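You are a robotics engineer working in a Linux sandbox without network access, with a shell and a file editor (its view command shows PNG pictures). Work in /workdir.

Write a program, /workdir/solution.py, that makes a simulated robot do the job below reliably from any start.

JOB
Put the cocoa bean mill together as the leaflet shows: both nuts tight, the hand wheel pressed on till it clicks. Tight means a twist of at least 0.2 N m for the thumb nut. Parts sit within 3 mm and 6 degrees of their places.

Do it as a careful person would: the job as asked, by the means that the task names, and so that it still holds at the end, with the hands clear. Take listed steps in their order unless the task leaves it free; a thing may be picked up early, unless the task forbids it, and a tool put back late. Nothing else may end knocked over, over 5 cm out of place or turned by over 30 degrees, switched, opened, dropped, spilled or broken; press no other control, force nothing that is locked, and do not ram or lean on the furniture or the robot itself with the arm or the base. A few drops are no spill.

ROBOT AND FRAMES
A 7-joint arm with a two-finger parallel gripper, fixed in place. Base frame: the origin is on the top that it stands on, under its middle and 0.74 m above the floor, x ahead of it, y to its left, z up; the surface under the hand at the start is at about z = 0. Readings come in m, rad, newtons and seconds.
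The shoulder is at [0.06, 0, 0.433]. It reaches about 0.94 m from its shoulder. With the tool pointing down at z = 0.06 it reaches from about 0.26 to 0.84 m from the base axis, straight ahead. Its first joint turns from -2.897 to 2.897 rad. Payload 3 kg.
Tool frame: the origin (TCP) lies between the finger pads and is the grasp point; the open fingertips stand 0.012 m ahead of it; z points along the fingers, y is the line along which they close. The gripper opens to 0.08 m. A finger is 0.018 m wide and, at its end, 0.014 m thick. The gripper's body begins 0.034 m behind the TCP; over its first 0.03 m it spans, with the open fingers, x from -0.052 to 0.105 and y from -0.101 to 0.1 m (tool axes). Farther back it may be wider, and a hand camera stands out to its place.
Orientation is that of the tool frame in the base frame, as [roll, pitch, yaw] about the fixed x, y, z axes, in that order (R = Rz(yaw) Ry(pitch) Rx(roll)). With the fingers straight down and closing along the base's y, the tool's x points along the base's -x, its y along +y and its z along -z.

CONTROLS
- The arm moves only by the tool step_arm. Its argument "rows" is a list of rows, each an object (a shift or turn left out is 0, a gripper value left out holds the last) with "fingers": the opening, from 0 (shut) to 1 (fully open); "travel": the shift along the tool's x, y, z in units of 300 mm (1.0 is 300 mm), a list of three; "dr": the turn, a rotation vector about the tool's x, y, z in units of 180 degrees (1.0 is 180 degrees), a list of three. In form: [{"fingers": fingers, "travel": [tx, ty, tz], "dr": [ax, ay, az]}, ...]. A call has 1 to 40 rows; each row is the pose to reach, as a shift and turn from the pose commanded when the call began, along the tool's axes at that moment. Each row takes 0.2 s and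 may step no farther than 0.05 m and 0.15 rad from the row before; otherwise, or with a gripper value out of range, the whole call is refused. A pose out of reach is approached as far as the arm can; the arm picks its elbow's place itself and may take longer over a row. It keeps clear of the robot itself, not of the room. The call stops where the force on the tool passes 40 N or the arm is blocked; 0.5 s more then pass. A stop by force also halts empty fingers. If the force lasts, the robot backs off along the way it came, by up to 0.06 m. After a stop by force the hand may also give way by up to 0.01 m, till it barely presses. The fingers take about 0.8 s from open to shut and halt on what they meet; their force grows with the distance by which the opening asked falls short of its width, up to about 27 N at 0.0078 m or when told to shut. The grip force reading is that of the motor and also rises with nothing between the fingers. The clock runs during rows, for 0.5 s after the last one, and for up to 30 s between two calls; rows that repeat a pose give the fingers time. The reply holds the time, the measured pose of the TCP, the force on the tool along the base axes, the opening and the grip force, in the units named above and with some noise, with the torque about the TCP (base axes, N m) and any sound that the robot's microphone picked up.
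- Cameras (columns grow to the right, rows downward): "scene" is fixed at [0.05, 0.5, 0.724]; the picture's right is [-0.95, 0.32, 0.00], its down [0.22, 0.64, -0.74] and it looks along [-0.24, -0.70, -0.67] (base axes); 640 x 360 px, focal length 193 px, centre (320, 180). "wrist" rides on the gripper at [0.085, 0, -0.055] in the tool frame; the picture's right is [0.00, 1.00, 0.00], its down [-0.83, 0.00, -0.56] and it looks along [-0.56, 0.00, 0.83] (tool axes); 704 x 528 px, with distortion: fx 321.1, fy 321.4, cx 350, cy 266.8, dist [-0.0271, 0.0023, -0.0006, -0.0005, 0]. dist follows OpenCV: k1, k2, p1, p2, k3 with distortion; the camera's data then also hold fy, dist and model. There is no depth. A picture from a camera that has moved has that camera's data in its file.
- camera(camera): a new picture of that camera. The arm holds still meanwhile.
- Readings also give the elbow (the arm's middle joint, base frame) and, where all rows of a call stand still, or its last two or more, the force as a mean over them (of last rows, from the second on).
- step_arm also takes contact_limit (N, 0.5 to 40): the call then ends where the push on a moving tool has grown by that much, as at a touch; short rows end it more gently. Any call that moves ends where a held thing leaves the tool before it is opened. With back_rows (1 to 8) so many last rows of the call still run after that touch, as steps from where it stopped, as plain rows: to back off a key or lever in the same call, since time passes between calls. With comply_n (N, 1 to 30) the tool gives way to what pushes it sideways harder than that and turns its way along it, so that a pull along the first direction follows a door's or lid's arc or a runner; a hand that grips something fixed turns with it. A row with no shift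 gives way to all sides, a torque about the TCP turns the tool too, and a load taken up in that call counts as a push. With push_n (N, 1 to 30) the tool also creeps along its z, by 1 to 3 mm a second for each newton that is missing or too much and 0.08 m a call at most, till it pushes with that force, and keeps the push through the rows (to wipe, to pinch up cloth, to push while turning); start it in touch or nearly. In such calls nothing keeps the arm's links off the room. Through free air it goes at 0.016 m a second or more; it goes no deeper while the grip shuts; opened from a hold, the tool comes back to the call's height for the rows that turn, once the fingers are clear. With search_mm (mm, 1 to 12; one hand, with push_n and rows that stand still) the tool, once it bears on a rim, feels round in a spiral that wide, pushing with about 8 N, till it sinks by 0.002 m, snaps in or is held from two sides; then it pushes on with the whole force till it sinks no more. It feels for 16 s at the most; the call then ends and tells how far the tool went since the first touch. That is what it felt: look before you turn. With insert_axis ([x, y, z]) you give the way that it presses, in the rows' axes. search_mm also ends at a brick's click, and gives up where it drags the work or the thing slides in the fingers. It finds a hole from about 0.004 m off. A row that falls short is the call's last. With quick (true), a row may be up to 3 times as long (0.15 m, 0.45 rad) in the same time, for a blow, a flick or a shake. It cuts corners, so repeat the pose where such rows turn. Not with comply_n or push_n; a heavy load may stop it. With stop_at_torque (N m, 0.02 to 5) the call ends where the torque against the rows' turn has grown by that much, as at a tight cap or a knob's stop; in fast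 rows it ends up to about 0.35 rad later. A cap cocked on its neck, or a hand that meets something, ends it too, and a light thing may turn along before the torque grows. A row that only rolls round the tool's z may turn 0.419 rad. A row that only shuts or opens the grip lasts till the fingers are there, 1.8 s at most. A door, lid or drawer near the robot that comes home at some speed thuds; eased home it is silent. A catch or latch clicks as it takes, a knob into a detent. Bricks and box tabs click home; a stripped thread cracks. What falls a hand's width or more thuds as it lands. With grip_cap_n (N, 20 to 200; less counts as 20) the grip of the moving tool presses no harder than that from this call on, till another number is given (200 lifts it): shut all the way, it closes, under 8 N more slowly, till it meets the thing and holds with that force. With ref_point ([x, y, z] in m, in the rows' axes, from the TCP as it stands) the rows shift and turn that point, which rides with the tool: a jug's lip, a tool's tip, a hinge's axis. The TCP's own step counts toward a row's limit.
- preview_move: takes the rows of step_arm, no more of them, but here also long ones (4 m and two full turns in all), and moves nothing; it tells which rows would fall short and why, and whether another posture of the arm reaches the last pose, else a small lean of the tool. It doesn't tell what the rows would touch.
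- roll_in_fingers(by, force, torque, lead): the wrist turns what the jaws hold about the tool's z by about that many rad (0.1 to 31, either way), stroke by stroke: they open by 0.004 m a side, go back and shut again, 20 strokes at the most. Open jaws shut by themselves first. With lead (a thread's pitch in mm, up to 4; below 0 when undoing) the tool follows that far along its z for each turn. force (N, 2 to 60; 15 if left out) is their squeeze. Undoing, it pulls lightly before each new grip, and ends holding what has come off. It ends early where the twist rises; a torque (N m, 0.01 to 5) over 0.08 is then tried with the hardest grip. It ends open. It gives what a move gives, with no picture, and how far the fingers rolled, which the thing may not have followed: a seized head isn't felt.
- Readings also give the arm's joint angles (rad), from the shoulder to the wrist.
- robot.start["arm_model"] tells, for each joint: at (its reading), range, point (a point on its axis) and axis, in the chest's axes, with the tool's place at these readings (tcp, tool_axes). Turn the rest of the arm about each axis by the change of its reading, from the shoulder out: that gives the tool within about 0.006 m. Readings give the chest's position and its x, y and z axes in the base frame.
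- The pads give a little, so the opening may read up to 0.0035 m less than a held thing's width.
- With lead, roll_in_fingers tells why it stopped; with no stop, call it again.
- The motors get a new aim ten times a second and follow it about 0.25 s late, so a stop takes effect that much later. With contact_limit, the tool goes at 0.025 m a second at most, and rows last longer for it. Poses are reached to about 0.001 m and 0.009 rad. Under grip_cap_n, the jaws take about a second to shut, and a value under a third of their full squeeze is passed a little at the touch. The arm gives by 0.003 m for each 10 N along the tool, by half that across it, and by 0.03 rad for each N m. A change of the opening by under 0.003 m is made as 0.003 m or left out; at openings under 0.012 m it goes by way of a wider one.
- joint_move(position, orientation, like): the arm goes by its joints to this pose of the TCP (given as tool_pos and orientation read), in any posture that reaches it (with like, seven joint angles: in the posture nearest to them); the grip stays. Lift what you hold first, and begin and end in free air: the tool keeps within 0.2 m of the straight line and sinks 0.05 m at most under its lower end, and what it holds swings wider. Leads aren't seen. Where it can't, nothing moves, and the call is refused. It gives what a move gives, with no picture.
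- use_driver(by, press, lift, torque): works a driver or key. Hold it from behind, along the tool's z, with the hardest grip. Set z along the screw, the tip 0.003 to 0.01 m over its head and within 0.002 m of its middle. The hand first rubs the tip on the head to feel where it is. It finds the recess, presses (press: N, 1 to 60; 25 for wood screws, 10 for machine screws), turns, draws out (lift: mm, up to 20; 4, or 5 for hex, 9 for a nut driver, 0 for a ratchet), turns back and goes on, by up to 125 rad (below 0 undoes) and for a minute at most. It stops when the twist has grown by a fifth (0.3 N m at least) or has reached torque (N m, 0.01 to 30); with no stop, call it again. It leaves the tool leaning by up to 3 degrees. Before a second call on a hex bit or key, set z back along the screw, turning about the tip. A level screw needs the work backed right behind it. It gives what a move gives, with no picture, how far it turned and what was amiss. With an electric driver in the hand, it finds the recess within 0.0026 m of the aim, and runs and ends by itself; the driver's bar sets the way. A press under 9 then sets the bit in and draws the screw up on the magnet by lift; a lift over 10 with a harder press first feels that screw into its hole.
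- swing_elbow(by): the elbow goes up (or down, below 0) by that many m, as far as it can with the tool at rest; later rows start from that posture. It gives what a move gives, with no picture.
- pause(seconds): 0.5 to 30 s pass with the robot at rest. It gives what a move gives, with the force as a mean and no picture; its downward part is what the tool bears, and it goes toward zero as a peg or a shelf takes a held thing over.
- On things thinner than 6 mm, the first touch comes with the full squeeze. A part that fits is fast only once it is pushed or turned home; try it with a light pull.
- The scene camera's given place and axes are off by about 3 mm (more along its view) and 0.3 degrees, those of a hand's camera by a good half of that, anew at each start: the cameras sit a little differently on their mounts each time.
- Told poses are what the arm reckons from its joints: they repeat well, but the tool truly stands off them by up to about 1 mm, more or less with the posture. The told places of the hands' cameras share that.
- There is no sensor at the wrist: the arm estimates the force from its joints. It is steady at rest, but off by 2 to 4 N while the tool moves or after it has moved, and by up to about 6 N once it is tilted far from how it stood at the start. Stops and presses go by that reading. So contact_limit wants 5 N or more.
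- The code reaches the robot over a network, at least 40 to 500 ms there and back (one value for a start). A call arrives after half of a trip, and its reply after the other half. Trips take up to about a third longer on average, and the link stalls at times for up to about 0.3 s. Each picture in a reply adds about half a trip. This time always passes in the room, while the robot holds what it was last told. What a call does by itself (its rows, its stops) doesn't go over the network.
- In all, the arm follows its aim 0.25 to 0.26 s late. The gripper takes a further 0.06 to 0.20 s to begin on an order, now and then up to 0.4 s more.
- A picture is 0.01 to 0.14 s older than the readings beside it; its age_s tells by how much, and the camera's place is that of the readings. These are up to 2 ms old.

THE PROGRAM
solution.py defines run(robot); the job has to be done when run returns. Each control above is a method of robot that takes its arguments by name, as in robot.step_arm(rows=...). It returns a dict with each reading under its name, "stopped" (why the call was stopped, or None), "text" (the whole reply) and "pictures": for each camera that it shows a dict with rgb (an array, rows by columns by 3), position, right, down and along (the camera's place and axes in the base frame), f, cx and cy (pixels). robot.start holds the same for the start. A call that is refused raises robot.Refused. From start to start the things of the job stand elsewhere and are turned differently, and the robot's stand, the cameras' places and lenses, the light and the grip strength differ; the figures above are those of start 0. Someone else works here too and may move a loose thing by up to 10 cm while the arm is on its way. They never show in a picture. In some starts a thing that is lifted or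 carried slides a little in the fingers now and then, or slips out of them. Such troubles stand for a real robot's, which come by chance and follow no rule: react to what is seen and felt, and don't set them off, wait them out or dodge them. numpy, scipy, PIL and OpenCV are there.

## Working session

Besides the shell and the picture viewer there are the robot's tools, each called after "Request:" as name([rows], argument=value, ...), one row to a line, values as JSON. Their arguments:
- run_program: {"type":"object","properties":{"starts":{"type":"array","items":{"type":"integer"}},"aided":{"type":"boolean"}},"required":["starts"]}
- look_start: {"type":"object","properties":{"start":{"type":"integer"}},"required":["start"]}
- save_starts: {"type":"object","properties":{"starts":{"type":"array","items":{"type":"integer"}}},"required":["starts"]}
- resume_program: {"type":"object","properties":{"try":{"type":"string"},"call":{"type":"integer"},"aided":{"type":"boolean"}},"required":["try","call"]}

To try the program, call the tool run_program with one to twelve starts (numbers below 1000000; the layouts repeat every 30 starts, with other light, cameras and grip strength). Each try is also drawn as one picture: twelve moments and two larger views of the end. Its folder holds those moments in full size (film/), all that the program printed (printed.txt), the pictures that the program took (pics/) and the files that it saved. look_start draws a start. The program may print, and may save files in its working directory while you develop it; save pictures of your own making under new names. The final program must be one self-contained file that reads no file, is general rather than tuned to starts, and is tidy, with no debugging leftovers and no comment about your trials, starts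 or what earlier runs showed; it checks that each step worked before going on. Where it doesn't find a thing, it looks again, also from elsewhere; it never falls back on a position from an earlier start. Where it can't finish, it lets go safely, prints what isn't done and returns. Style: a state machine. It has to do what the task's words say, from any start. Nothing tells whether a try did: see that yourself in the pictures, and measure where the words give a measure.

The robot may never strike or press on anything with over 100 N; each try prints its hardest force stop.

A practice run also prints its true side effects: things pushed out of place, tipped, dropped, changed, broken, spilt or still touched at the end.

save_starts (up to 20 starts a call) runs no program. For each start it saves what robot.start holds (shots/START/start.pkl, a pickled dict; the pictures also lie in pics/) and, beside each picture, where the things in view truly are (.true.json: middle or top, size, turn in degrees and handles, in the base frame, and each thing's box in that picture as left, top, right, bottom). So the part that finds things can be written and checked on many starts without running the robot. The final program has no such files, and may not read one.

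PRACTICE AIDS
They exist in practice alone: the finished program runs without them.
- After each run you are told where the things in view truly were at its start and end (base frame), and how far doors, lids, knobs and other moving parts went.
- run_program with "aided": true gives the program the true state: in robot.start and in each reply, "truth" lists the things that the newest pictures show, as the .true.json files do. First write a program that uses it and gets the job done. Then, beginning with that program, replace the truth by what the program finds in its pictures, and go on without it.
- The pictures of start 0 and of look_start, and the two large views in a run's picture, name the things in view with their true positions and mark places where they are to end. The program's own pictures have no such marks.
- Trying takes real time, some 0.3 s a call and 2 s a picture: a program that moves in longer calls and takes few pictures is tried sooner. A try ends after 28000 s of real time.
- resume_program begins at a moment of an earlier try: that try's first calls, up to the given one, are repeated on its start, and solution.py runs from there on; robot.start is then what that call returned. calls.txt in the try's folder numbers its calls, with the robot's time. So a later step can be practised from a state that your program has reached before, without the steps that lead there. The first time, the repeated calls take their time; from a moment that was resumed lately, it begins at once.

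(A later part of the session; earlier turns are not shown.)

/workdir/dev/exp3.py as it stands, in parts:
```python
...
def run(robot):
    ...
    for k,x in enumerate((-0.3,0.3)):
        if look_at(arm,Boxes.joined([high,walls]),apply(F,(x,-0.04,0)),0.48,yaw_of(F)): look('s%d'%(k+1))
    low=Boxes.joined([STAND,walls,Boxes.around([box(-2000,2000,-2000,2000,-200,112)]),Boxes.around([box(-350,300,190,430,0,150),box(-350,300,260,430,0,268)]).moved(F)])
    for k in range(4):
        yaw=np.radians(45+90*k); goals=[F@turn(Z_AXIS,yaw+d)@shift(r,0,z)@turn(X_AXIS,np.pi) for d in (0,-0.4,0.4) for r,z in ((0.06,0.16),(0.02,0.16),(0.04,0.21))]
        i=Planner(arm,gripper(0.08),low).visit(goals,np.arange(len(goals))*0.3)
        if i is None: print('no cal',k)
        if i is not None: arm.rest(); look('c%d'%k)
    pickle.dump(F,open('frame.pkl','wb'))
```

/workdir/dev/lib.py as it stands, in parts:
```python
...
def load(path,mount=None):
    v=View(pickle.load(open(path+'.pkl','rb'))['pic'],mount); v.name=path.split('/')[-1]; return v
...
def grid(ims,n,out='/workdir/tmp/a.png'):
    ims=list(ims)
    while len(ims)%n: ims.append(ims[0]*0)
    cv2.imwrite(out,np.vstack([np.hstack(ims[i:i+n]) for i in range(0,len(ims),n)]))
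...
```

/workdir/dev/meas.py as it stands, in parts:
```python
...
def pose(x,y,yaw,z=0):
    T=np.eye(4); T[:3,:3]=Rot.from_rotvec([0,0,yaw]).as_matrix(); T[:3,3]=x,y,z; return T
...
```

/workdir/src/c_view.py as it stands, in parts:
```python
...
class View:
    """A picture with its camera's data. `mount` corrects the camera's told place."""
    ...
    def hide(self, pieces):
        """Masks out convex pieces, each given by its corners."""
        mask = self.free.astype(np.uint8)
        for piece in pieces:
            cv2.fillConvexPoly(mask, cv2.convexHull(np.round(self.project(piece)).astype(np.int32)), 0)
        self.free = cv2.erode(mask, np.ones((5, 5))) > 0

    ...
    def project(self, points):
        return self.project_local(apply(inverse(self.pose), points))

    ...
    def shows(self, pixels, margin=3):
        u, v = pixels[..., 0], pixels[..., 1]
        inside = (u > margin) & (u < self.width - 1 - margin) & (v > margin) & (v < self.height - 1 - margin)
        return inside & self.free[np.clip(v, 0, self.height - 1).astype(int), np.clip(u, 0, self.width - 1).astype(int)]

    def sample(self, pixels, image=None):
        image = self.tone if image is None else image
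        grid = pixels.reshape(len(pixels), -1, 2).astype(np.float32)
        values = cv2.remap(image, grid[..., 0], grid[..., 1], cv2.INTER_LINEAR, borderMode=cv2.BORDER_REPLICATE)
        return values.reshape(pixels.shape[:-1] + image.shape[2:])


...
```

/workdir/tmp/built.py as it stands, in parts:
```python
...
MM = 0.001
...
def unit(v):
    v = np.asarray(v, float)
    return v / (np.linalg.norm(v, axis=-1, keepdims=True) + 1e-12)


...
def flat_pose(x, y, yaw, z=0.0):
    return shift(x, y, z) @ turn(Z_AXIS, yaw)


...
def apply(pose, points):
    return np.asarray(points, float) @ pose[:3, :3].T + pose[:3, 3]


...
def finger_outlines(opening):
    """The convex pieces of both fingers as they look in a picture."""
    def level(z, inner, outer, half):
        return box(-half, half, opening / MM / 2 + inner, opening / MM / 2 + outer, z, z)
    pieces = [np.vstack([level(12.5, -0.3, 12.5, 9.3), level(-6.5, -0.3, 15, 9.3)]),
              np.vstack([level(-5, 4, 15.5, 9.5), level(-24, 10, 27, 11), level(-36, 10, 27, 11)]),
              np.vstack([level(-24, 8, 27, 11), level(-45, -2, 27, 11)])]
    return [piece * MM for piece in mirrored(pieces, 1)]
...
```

Request:
run_program(starts=[22,23,24,25,26,27,28,29], aided=true)

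```text
start 22: the program ran to its end; ended at 38 s after 19 calls; force stops 0; side effects: none; picture: runs/013_start22/film.png
truly, at the start (base frame, m): brass bearing block middle [0.36, -0.38, 0.009], turned 61.0 degrees; clamp bar middle [0.182, -0.289, 0.006], turned -19.0 degrees; brass bearing block middle [0.352, -0.554, 0.009], turned -142.0 degrees; clamp bar middle [0.379, -0.207, 0.006], turned -49.0 degrees; drive roller middle [0.226, -0.13, 0.027], turned -156.0 degrees; idle roller middle [0.283, -0.095, 0.027], turned -156.0 degrees; bean hopper middle [0.283, -0.817, 0.054], turned 163.0 degrees; nib pan middle [0.14, -0.75, 0.015], turned 31.0 degrees; thumb nut middle [0.125, -0.475, 0.008], turned 100.0 degrees; thumb nut middle [0.068, -0.503, 0.008], turned -70.0 degrees; hand wheel middle [0.241, -0.597, 0.015], turned 85.0 degrees
truly, at the end (base frame, m): brass bearing block middle [0.36, -0.38, 0.009], turned 61.0 degrees; clamp bar middle [0.182, -0.289, 0.006], turned -19.0 degrees; brass bearing block middle [0.352, -0.554, 0.009], turned -142.0 degrees; clamp bar middle [0.379, -0.207, 0.006], turned -49.0 degrees; drive roller middle [0.226, -0.13, 0.027], turned -156.0 degrees; idle roller middle [0.283, -0.095, 0.027], turned -156.0 degrees; bean hopper middle [0.283, -0.817, 0.054], turned 163.0 degrees; nib pan middle [0.14, -0.75, 0.015], turned 31.0 degrees; thumb nut middle [0.125, -0.475, 0.008], turned 100.0 degrees; thumb nut middle [0.068, -0.503, 0.008], turned -70.0 degrees; hand wheel middle [0.241, -0.597, 0.015], turned 85.0 degrees; leaflet middle [0.556, -0.34, 0.133], turned -81.0 degrees; roller rest middle [0.252, -0.109, 0.015], turned -66.0 degrees

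start 23: the program ran to its end; ended at 39 s after 21 calls; force stops 0; side effects: none; picture: runs/013_start23/film.png
truly, at the start (base frame, m): brass bearing block middle [0.756, -0.47, 0.009], turned -85.0 degrees; clamp bar middle [0.715, -0.05, 0.006], turned -127.0 degrees; brass bearing block middle [0.615, -0.393, 0.009], turned -103.0 degrees; clamp bar middle [0.561, -0.143, 0.006], turned -25.0 degrees; drive roller middle [0.748, -0.246, 0.027], turned 98.0 degrees; idle roller middle [0.765, -0.311, 0.027], turned 98.0 degrees; bean hopper middle [0.232, -0.076, 0.054], turned -97.0 degrees; nib pan middle [0.218, -0.353, 0.015], turned 142.0 degrees; thumb nut middle [0.588, -0.345, 0.008], turned -173.0 degrees; hand wheel middle [0.026, -0.307, 0.015], turned 42.0 degrees
truly, at the end (base frame, m): brass bearing block middle [0.756, -0.47, 0.009], turned -85.0 degrees; clamp bar middle [0.715, -0.05, 0.006], turned -127.0 degrees; brass bearing block middle [0.615, -0.393, 0.009], turned -103.0 degrees; clamp bar middle [0.561, -0.143, 0.006], turned -25.0 degrees; drive roller middle [0.748, -0.246, 0.027], turned 98.0 degrees; idle roller middle [0.765, -0.311, 0.027], turned 98.0 degrees; bean hopper middle [0.232, -0.076, 0.054], turned -97.0 degrees; nib pan middle [0.218, -0.353, 0.015], turned 142.0 degrees; thumb nut middle [0.588, -0.345, 0.008], turned -173.0 degrees; thumb nut middle [0.329, -0.25, 0.008], turned -7.0 degrees; leaflet middle [0.475, -0.589, 0.133], turned 179.0 degrees; roller rest middle [0.761, -0.277, 0.015], turned -172.0 degrees

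start 24: the program ran to its end; ended at 43 s after 21 calls; force stops 0; side effects: none; picture: runs/013_start24/film.png
truly, at the start (base frame, m): brass bearing block middle [0.247, 0.116, 0.009], turned -16.0 degrees; clamp bar middle [0.527, -0.306, 0.006], turned 30.0 degrees; brass bearing block middle [0.385, 0.102, 0.009], turned -25.0 degrees; clamp bar middle [0.432, 0.041, 0.006], turned 16.0 degrees; drive roller middle [0.275, -0.037, 0.027], turned -129.0 degrees; idle roller middle [0.309, 0.02, 0.027], turned -129.0 degrees; bean hopper middle [0.78, -0.338, 0.054], turned 53.0 degrees; nib pan middle [0.698, -0.19, 0.015], turned -106.0 degrees; thumb nut middle [0.395, -0.086, 0.008], turned 84.0 degrees; thumb nut middle [0.646, -0.275, 0.008], turned 134.0 degrees; hand wheel middle [0.601, -0.425, 0.015], turned -143.0 degrees; leaflet middle [0.699, 0.124, 0.133], turned -49.0 degrees; roller rest middle [0.288, -0.006, 0.015], turned -39.0 degrees
truly, at the end (base frame, m): brass bearing block middle [0.247, 0.116, 0.009], turned -16.0 degrees; clamp bar middle [0.527, -0.306, 0.006], turned 30.0 degrees; brass bearing block middle [0.385, 0.102, 0.009], turned -25.0 degrees; clamp bar middle [0.432, 0.041, 0.006], turned 16.0 degrees; drive roller middle [0.275, -0.037, 0.027], turned -129.0 degrees; idle roller middle [0.309, 0.02, 0.027], turned -129.0 degrees; bean hopper middle [0.78, -0.338, 0.054], turned 53.0 degrees; nib pan middle [0.698, -0.19, 0.015], turned -106.0 degrees; thumb nut middle [0.395, -0.086, 0.008], turned 84.0 degrees; thumb nut middle [0.646, -0.275, 0.008], turned 134.0 degrees; hand wheel middle [0.601, -0.425, 0.015], turned -143.0 degrees; roller rest middle [0.288, -0.006, 0.015],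 turned -39.0 degrees; leaflet middle [0.699, 0.124, 0.133], turned -49.0 degrees

start 25: the program ran to its end; ended at 38 s after 19 calls; force stops 0; side effects: none; picture: runs/013_start25/film.png
truly, at the start (base frame, m): brass bearing block middle [0.509, 0.06, 0.009], turned -29.0 degrees; clamp bar middle [0.557, 0.148, 0.006], turned 56.0 degrees; brass bearing block middle [0.393, 0.078, 0.009], turned 108.0 degrees; clamp bar middle [0.364, 0.324, 0.006], turned 97.0 degrees; drive roller middle [0.216, 0.2, 0.027], turned -104.0 degrees; idle roller middle [0.223, 0.266, 0.027], turned -104.0 degrees; bean hopper middle [0.845, 0.006, 0.054], turned -107.0 degrees; nib pan middle [0.67, 0.272, 0.015], turned -31.0 degrees; thumb nut middle [0.56, 0.233, 0.008], turned -39.0 degrees; thumb nut middle [0.771, 0.356, 0.008], turned 34.0 degrees; hand wheel middle [0.634, 0.044, 0.015], turned -16.0 degrees
truly, at the end (base frame, m): brass bearing block middle [0.509, 0.06, 0.009], turned -29.0 degrees; clamp bar middle [0.557, 0.148, 0.006], turned 56.0 degrees; brass bearing block middle [0.393, 0.078, 0.009], turned 108.0 degrees; clamp bar middle [0.364, 0.324, 0.006], turned 97.0 degrees; drive roller middle [0.216, 0.2, 0.027], turned -104.0 degrees; idle roller middle [0.223, 0.266, 0.027], turned -104.0 degrees; bean hopper middle [0.845, 0.006, 0.054], turned -107.0 degrees; nib pan middle [0.67, 0.272, 0.015], turned -31.0 degrees; thumb nut middle [0.56, 0.233, 0.008], turned -39.0 degrees; hand wheel middle [0.634, 0.044, 0.015], turned -16.0 degrees; roller rest middle [0.215, 0.233, 0.015], turned -14.0 degrees; leaflet middle [0.413, 0.5, 0.133], turned -1.0 degrees

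start 26: the program ran to its end; ended at 38 s after 19 calls; force stops 0; side effects: none; picture: runs/013_start26/film.png
truly, at the start (base frame, m): brass bearing block middle [0.354, -0.172, 0.009], turned 77.0 degrees; clamp bar middle [0.611, -0.396, 0.006], turned 87.0 degrees; brass bearing block middle [0.442, -0.325, 0.009], turned -148.0 degrees; clamp bar middle [0.506, -0.077, 0.006], turned 58.0 degrees; drive roller middle [0.279, -0.023, 0.027], turned -171.0 degrees; idle roller middle [0.342, -0.004, 0.027], turned -171.0 degrees; bean hopper middle [0.632, -0.558, 0.054], turned -26.0 degrees; nib pan middle [0.812, -0.388, 0.015], turned 166.0 degrees; thumb nut middle [0.522, -0.41, 0.008], turned -76.0 degrees; thumb nut middle [0.631, -0.331, 0.008], turned -150.0 degrees; hand wheel middle [0.607, -0.161, 0.015], turned 152.0 degrees; roller rest middle [0.309, -0.009, 0.015], turned -81.0 degrees
truly, at the end (base frame, m): brass bearing block middle [0.354, -0.172, 0.009], turned 77.0 degrees; clamp bar middle [0.611, -0.396, 0.006], turned 87.0 degrees; brass bearing block middle [0.442, -0.325, 0.009], turned -148.0 degrees; clamp bar middle [0.506, -0.077, 0.006], turned 58.0 degrees; drive roller middle [0.279, -0.023, 0.027], turned -171.0 degrees; idle roller middle [0.342, -0.004, 0.027], turned -171.0 degrees; bean hopper middle [0.632, -0.558, 0.054], turned -26.0 degrees; nib pan middle [0.812, -0.388, 0.015], turned 166.0 degrees; thumb nut middle [0.631, -0.331, 0.008], turned -150.0 degrees; hand wheel middle [0.607, -0.161, 0.015], turned 152.0 degrees; leaflet middle [0.682, 0.055, 0.133], turned -40.0 degrees; roller rest middle [0.309, -0.009, 0.015], turned -81.0 degrees

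start 27: the program ran to its end; ended at 35 s after 19 calls; force stops 0; side effects: none; picture: runs/013_start27/film.png
truly, at the start (base frame, m): brass bearing block middle [0.303, -0.024, 0.009], turned 7.0 degrees; clamp bar middle [0.499, 0.23, 0.006], turned 12.0 degrees; brass bearing block middle [0.807, 0.371, 0.009], turned -112.0 degrees; clamp bar middle [0.491, -0.054, 0.006], turned -175.0 degrees; drive roller middle [0.668, 0.227, 0.027], turned 120.0 degrees; idle roller middle [0.709, 0.174, 0.027], turned 120.0 degrees; bean hopper middle [0.278, -0.307, 0.054], turned -3.0 degrees; nib pan middle [0.346, -0.15, 0.015], turned 99.0 degrees; thumb nut middle [0.424, 0.265, 0.008], turned 88.0 degrees; thumb nut middle [0.197, -0.213, 0.008], turned 59.0 degrees; hand wheel middle [0.332, 0.152, 0.015], turned -172.0 degrees; roller rest middle [0.692, 0.204, 0.015], turned -150.0 degrees
truly, at the end (base frame, m): brass bearing block middle [0.303, -0.024, 0.009], turned 7.0 degrees; clamp bar middle [0.499, 0.23, 0.006], turned 12.0 degrees; brass bearing block middle [0.807, 0.371, 0.009], turned -112.0 degrees; clamp bar middle [0.491, -0.054, 0.006], turned -175.0 degrees; drive roller middle [0.668, 0.227, 0.027], turned 120.0 degrees; idle roller middle [0.709, 0.174, 0.027], turned 120.0 degrees; bean hopper middle [0.278, -0.307, 0.054], turned -3.0 degrees; nib pan middle [0.346, -0.15, 0.015], turned 99.0 degrees; thumb nut middle [0.424, 0.265, 0.008], turned 88.0 degrees; thumb nut middle [0.197, -0.213, 0.008], turned 59.0 degrees; hand wheel middle [0.332, 0.152, 0.015], turned -172.0 degrees; leaflet middle [0.649, -0.145, 0.133], turned -139.0 degrees; roller rest middle [0.692, 0.204, 0.015], turned -150.0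 degrees

start 28: the program ran to its end; ended at 37 s after 20 calls; force stops 0; side effects: none; picture: runs/013_start28/film.png
truly, at the start (base frame, m): brass bearing block middle [0.4, -0.246, 0.009], turned -1.0 degrees; clamp bar middle [0.613, -0.141, 0.006], turned 179.0 degrees; idle roller middle [0.347, 0.084, 0.027], turned -154.0 degrees; bean hopper middle [0.697, -0.533, 0.054], turned 45.0 degrees; nib pan middle [0.699, -0.297, 0.015], turned -46.0 degrees; thumb nut middle [0.751, -0.379, 0.008], turned -155.0 degrees; thumb nut middle [0.456, -0.306, 0.008], turned 73.0 degrees; roller rest middle [0.317, 0.068, 0.015], turned -64.0 degrees
truly, at the end (base frame, m): brass bearing block middle [0.4, -0.246, 0.009], turned -1.0 degrees; clamp bar middle [0.613, -0.141, 0.006], turned 179.0 degrees; brass bearing block middle [0.267, -0.14, 0.009], turned 70.0 degrees; clamp bar middle [0.499, -0.394, 0.006], turned 105.0 degrees; drive roller middle [0.292, 0.046, 0.027], turned -154.0 degrees; idle roller middle [0.347, 0.084, 0.027], turned -154.0 degrees; bean hopper middle [0.697, -0.533, 0.054], turned 45.0 degrees; nib pan middle [0.699, -0.297, 0.015], turned -46.0 degrees; thumb nut middle [0.456, -0.306, 0.008], turned 73.0 degrees; leaflet middle [0.805, -0.086, 0.133], turned -36.0 degrees; roller rest middle [0.317, 0.068, 0.015], turned -64.0 degrees

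start 29: the program ran to its end; ended at 40 s after 19 calls; force stops 0; side effects: none; picture: runs/013_start29/film.png
truly, at the start (base frame, m): brass bearing block middle [0.145, -0.423, 0.009], turned -99.0 degrees; clamp bar middle [0.17, -0.297, 0.006], turned 177.0 degrees; brass bearing block middle [0.357, -0.559, 0.009], turned -7.0 degrees; clamp bar middle [0.32, -0.303, 0.006], turned 14.0 degrees; drive roller middle [0.238, -0.127, 0.027], turned -171.0 degrees; idle roller middle [0.301, -0.108, 0.027], turned -171.0 degrees; bean hopper middle [0.3, -0.839, 0.054], turned -135.0 degrees; nib pan middle [0.239, -0.7, 0.015], turned -98.0 degrees; thumb nut middle [0.412, -0.51, 0.008], turned 16.0 degrees; thumb nut middle [0.089, -0.75, 0.008], turned -126.0 degrees; hand wheel middle [0.118, -0.636, 0.015], turned 27.0 degrees
truly, at the end (base frame, m): brass bearing block middle [0.145, -0.423, 0.009], turned -99.0 degrees; clamp bar middle [0.17, -0.297, 0.006], turned 177.0 degrees; brass bearing block middle [0.357, -0.559, 0.009], turned -7.0 degrees; clamp bar middle [0.32, -0.303, 0.006], turned 14.0 degrees; drive roller middle [0.238, -0.127, 0.027], turned -171.0 degrees; idle roller middle [0.301, -0.108, 0.027], turned -171.0 degrees; bean hopper middle [0.3, -0.839, 0.054], turned -135.0 degrees; nib pan middle [0.239, -0.7, 0.015], turned -98.0 degrees; thumb nut middle [0.412, -0.51, 0.008], turned 16.0 degrees; thumb nut middle [0.089, -0.75, 0.008], turned -126.0 degrees; hand wheel middle [0.118, -0.636, 0.015], turned 27.0 degrees; leaflet middle [0.605, -0.55, 0.133], turned -90.0 degrees; roller rest middle [0.268, -0.113, 0.015], turned -81.0 degrees
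```

```bash
cd /workdir && cat >> dev/lib.py <<'EOF'
def rundir(s): 
    return sorted(glob.glob('/workdir/runs/01[0-4]_start%d'%s))[-1]+'/'
def loadv(path,mount=None):
    D=pickle.load(open(path,'rb')); v=View(D['pic'],mount); v.name=path.split('/')[-2][4:]+' '+path.split('/')[-1][:-4]
    v.hide([apply(D['pose'],p) for p in finger_outlines(D['width'])]); v.D=D; return v
def truth_of(s):
    T={}
    lists=[pickle.load(open(f,'rb'))['truth'] for f in glob.glob(rundir(s)+'[sc]?.pkl')]+[json.load(open(f))['things'] for f in glob.glob('/workdir/shots/%d/pics/*.true.json'%s)]
    for L in lists:
        for t in L: T[(t['name'],round(t['centre'][0],2),round(t['centre'][1],2))]=t
    return list(T.values())
EOF
cat > dev/t1.py <<'EOF'
from lib import *
ims=[]
for s in (18,10,7,13,3,14,17,22,27):
    v=loadv(rundir(s)+'s0.pkl'); im=v.rgb[:420,:,::-1].copy(); cv2.putText(im,v.name,(5,20),0,0.7,(0,255,255),2); ims.append(im)
grid(ims,3)
print([len(truth_of(s)) for s in range(30)])
EOF
python3 dev/t1.py
```

```text
[13, 13, 13, 13, 13, 13, 13, 13, 13, 13, 13, 13, 13, 13, 13, 13, 13, 13, 13, 13, 13, 13, 13, 13, 13, 13, 13, 13, 13, 13]
```

View /workdir/tmp/a.png

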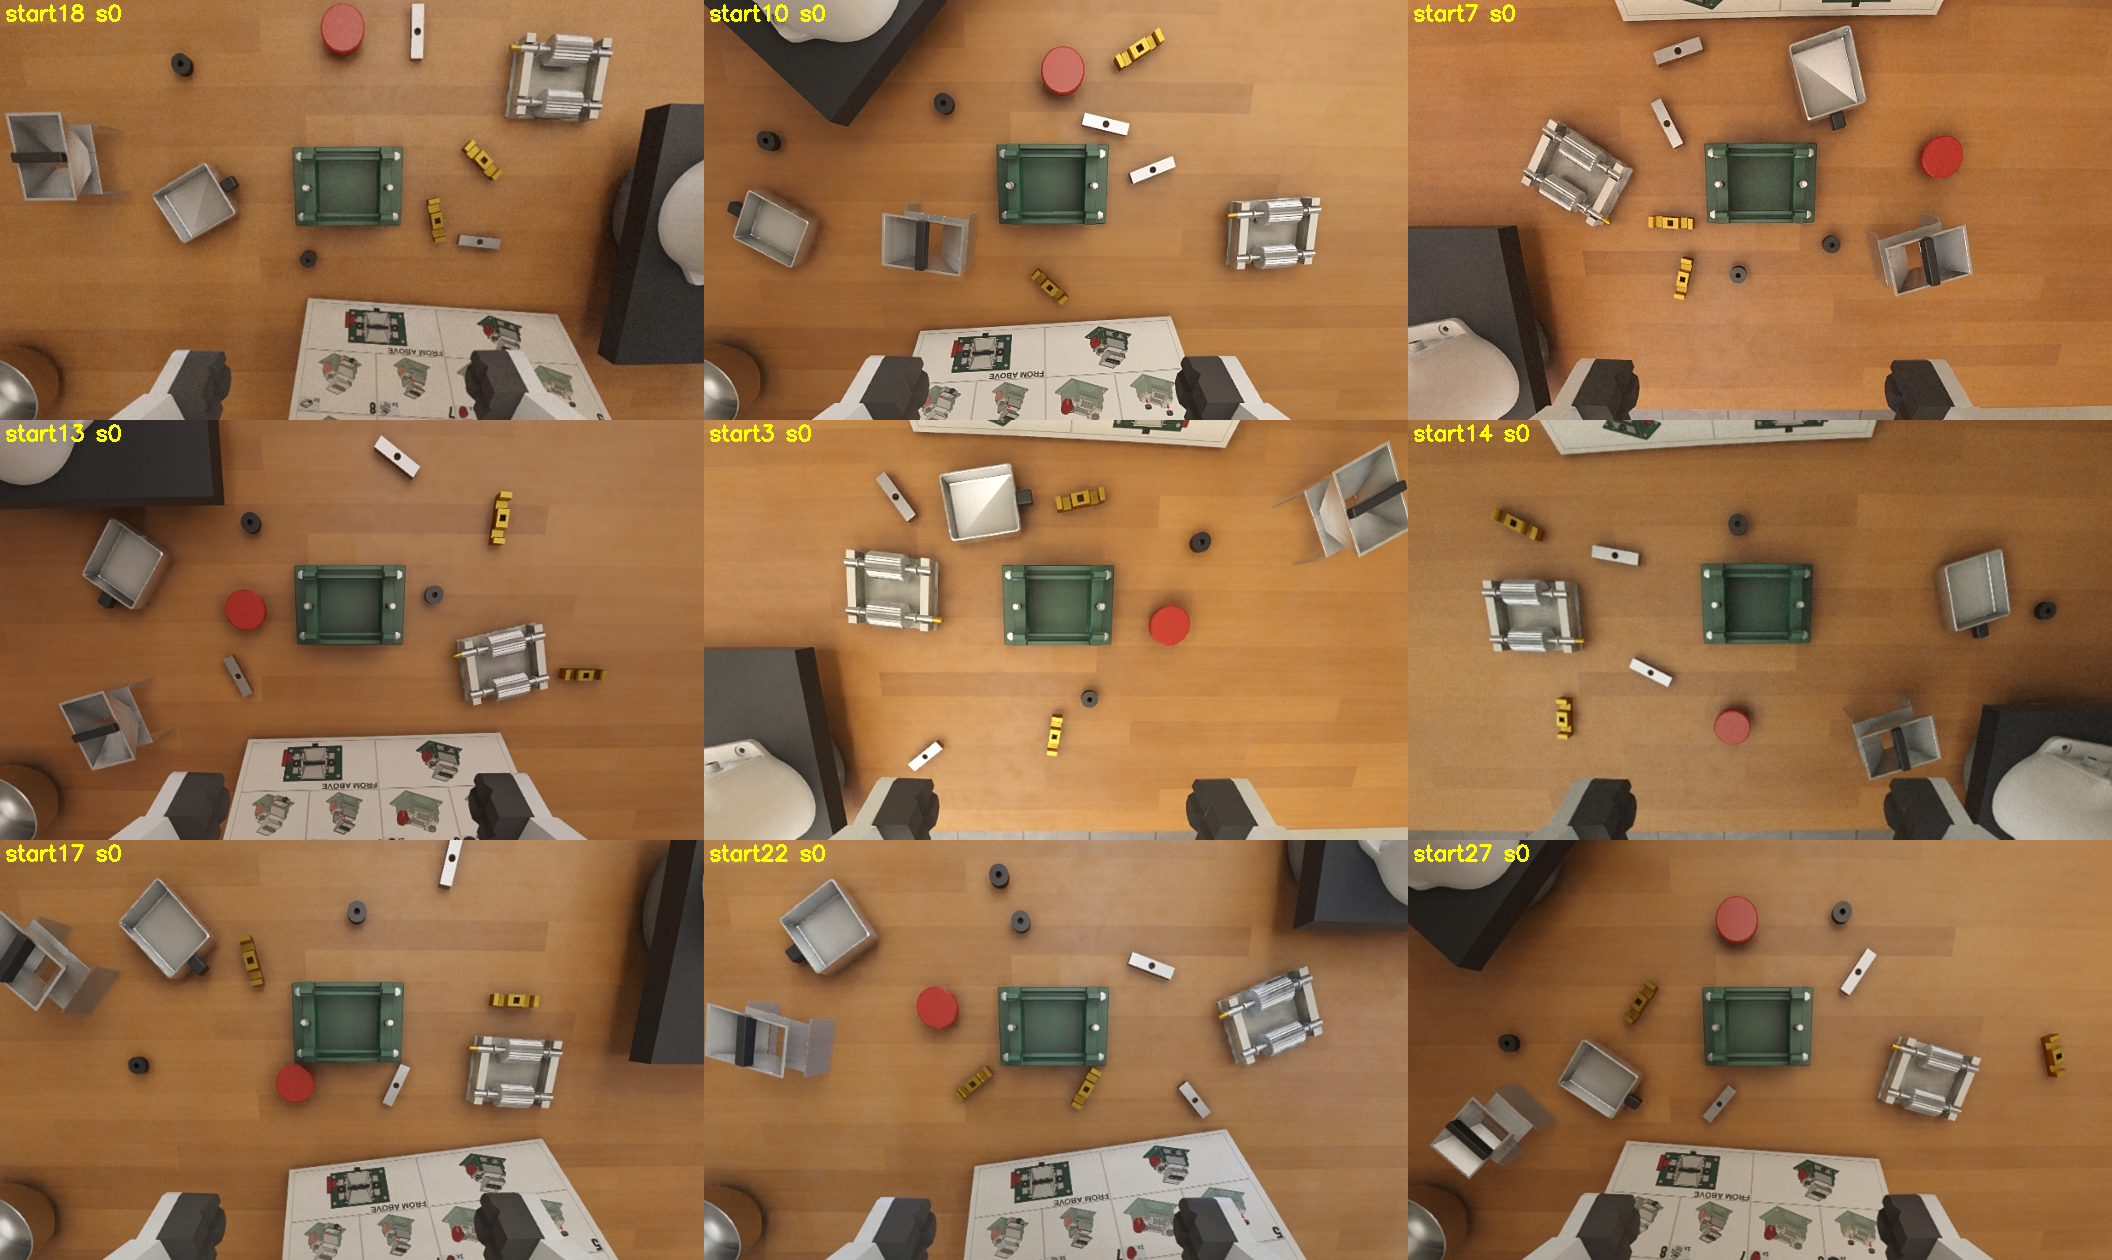

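```bash
cd /workdir && cat > dev/col.py <<'EOF'
from lib import *
rng=np.random.default_rng(0)
def pts(name):
    u=rng.uniform(-1,1,(60,2))
    if name=='brass bearing block': return np.c_[u[:,0]*6,np.sign(u[:,1])*(6+5*abs(u[:,1])),np.full(60,18)]*MM
    if name=='clamp bar': return np.c_[u[:,0]*5,np.sign(u[:,1])*(9+20*abs(u[:,1])),np.full(60,12)]*MM
    if name=='thumb nut': return np.c_[unit(u)*8.5,np.full(60,15)]*MM
    if name=='hand wheel': return np.c_[u*17,np.full(60,27)]*MM
    if name=='nib pan': return np.c_[u[:,0]*35,u[:,1]*40+11,np.full(60,29)]*MM
    if name=='bean hopper': return np.c_[u[:,0]*28,np.sign(u[:,1])*(14+30*abs(u[:,1])),np.full(60,100)]*MM
    if name=='roller rest': return np.c_[u*45,np.full(60,28)]*MM
data={}
for s in range(30):
    T=truth_of(s)
    for f in sorted(glob.glob(rundir(s)+'[s]?.pkl')):
        v=loadv(f); im=cv2.GaussianBlur(v.rgb.astype(np.float32),(0,0),1)+4; L=np.log(im)
        a=L[...,0]-L[...,1]; b=L[...,1]-L[...,2]; w=(a>0.2)&(b>0.3)&v.free
        ref=np.median(L[w],0)
        if f.endswith('s0.pkl') : print(s,np.exp(ref).round(),(ref[0]-ref[1]).round(2),(ref[1]-ref[2]).round(2),end=' | ')
        def add(k,P):
            uv=v.project(P); ok=v.shows(uv)&((P-v.eye)@v.pose[:3,2]>0.05)&(np.linalg.norm((P-v.eye)[:,:2],axis=1)<0.35)
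            if ok.any(): data.setdefault(k,[]).append(v.sample(uv[ok],L)-ref)
        for t in T:
            p=pts(t['name'])
            if p is not None: add(t['name'],apply(flat_pose(*t['centre'][:2],np.radians(t['yaw'])),p))
            if t['name']=='bean hopper': add('handle',apply(flat_pose(*t['centre'][:2],np.radians(t['yaw'])),np.c_[rng.uniform(-1,1,(30,2))*[28,2],np.full(30,107)]*MM))
        data.setdefault('wood',[]).append(L[w][rng.integers(0,w.sum(),200)]-ref)
        if os.path.exists(rundir(s)+'frame.pkl'):
            F=pickle.load(open(rundir(s)+'frame.pkl','rb')); add('frame',apply(F,np.c_[rng.uniform(-1,1,(60,2))*[60,40],np.full(60,30)]*MM))
im=np.full((700,1800,3),255,np.uint8)
cols={'wood':(0,120,220),'brass bearing block':(0,220,220),'clamp bar':(200,100,0),'thumb nut':(0,0,0),'handle':(120,0,120),'hand wheel':(0,0,255),'nib pan':(255,200,120),'bean hopper':(160,160,160),'roller rest':(255,0,255),'frame':(0,160,0)}
for n,(k,c) in enumerate(cols.items()):
    D=np.vstack(data[k]); a=D[:,0]-D[:,1]; b=D[:,1]-D[:,2]; l=D[:,1]
    print('\n',k,'a',np.percentile(a,[2,15,50,85,98]).round(2),'b',np.percentile(b,[2,15,50,85,98]).round(2),'l',np.percentile(l,[2,15,50,85,98]).round(2),end='')
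    for i in rng.permutation(len(a))[:1500]:
        cv2.circle(im,(int(450+a[i]*400),int(400-b[i]*350)),1,c,-1); cv2.circle(im,(int(1350+a[i]*400),int(270-l[i]*250)),1,c,-1)
    cv2.putText(im,k,(5,20+20*n),0,0.5,c,1)
cv2.imwrite('tmp/a.png',im)
EOF
python3 dev/col.py
```

```text
0 [174. 128.  76.] 0.3 0.52 | 1 [157. 110.  63.] 0.36 0.55 | 2 [180. 133.  78.] 0.31 0.53 | 3 [195. 138.  78.] 0.35 0.58 | 4 [154. 113.  72.] 0.31 0.45 | 5 [169. 121.  72.] 0.33 0.52 | 6 [162. 121.  74.] 0.29 0.49 | 7 [180. 118.  66.] 0.42 0.58 | 8 [156. 111.  65.] 0.34 0.54 | 9 [139. 100.  60.] 0.32 0.51 | 10 [177. 124.  72.] 0.36 0.54 | 11 [167. 122.  73.] 0.32 0.51 | 12 [160. 112.  63.] 0.36 0.57 | 13 [151. 101.  59.] 0.4 0.53 | 14 [154. 108.  63.] 0.36 0.54 | 15 [144. 106.  62.] 0.31 0.53 | 16 [153. 103.  59.] 0.4 0.57 | 17 [155. 108.  62.] 0.37 0.54 | 18 [157. 107.  60.] 0.38 0.57 | 19 [153. 104.  62.] 0.38 0.51 | 20 [148. 101.  59.] 0.38 0.53 | 21 [147.  98.  54.] 0.41 0.59 | 22 [163. 119.  76.] 0.31 0.46 | 23 [137.  91.  50.] 0.41 0.6 | 24 [170. 119.  67.] 0.35 0.58 | 25 [162. 110.  62.] 0.38 0.58 | 26 [145. 107.  68.] 0.3 0.45 | 27 [155. 106.  60.] 0.38 0.57 | 28 [147. 105.  62.] 0.33 0.53 | 29 [156. 118.  73.] 0.28 0.47 | 
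 wood a [-0.11 -0.07 -0.    0.04  0.09] b [-0.2  -0.14 -0.02  0.06  0.12] l [-0.55 -0.17  0.    0.17  0.29]
 brass bearing block a [-0.25 -0.2  -0.11 -0.03  0.05] b [0.12 0.3  0.45 0.57 0.72] l [-0.49 -0.19  0.14  0.5   0.64]
 clamp bar a [-0.37 -0.34 -0.32 -0.28 -0.21] b [-0.55 -0.51 -0.46 -0.42 -0.36] l [0.03 0.19 0.42 0.71 0.83]
 thumb nut a [-0.35 -0.31 -0.28 -0.21 -0.09] b [-0.49 -0.47 -0.44 -0.38 -0.23] l [-0.98 -0.8  -0.57 -0.18  0.01]
 handle a [-0.36 -0.34 -0.31 -0.28 -0.25] b [-0.49 -0.48 -0.45 -0.43 -0.4 ] l [-0.86 -0.81 -0.71 -0.38 -0.02]
 hand wheel a [0.14 0.18 0.56 0.73 0.78] b [-0.46 -0.44 -0.38 -0.31 -0.28] l [-0.79 -0.68 -0.49  0.    0.14]
 nib pan a [-0.37 -0.35 -0.32 -0.3  -0.28] b [-0.51 -0.49 -0.45 -0.42 -0.4 ] l [-0.23  0.06  0.27  0.54  0.76]
 bean hopper a [-0.37 -0.35 -0.3  -0.11  0.05] b [-0.5  -0.47 -0.44 -0.28 -0.  ] l [-0.53 -0.32 -0.09  0.11  0.37]
 roller rest a [-0.36 -0.33 -0.31 -0.28 -0.23] b [-0.52 -0.49 -0.44 -0.4  -0.36] l [-0.38 -0.05  0.17  0.44  0.61]
 frame a [-0.84 -0.75 -0.6  -0.5  -0.36] b [-0.41 -0.36 -0.3  -0.22 -0.15] l [-1.35 -0.9  -0.48 -0.2   0.06]
```

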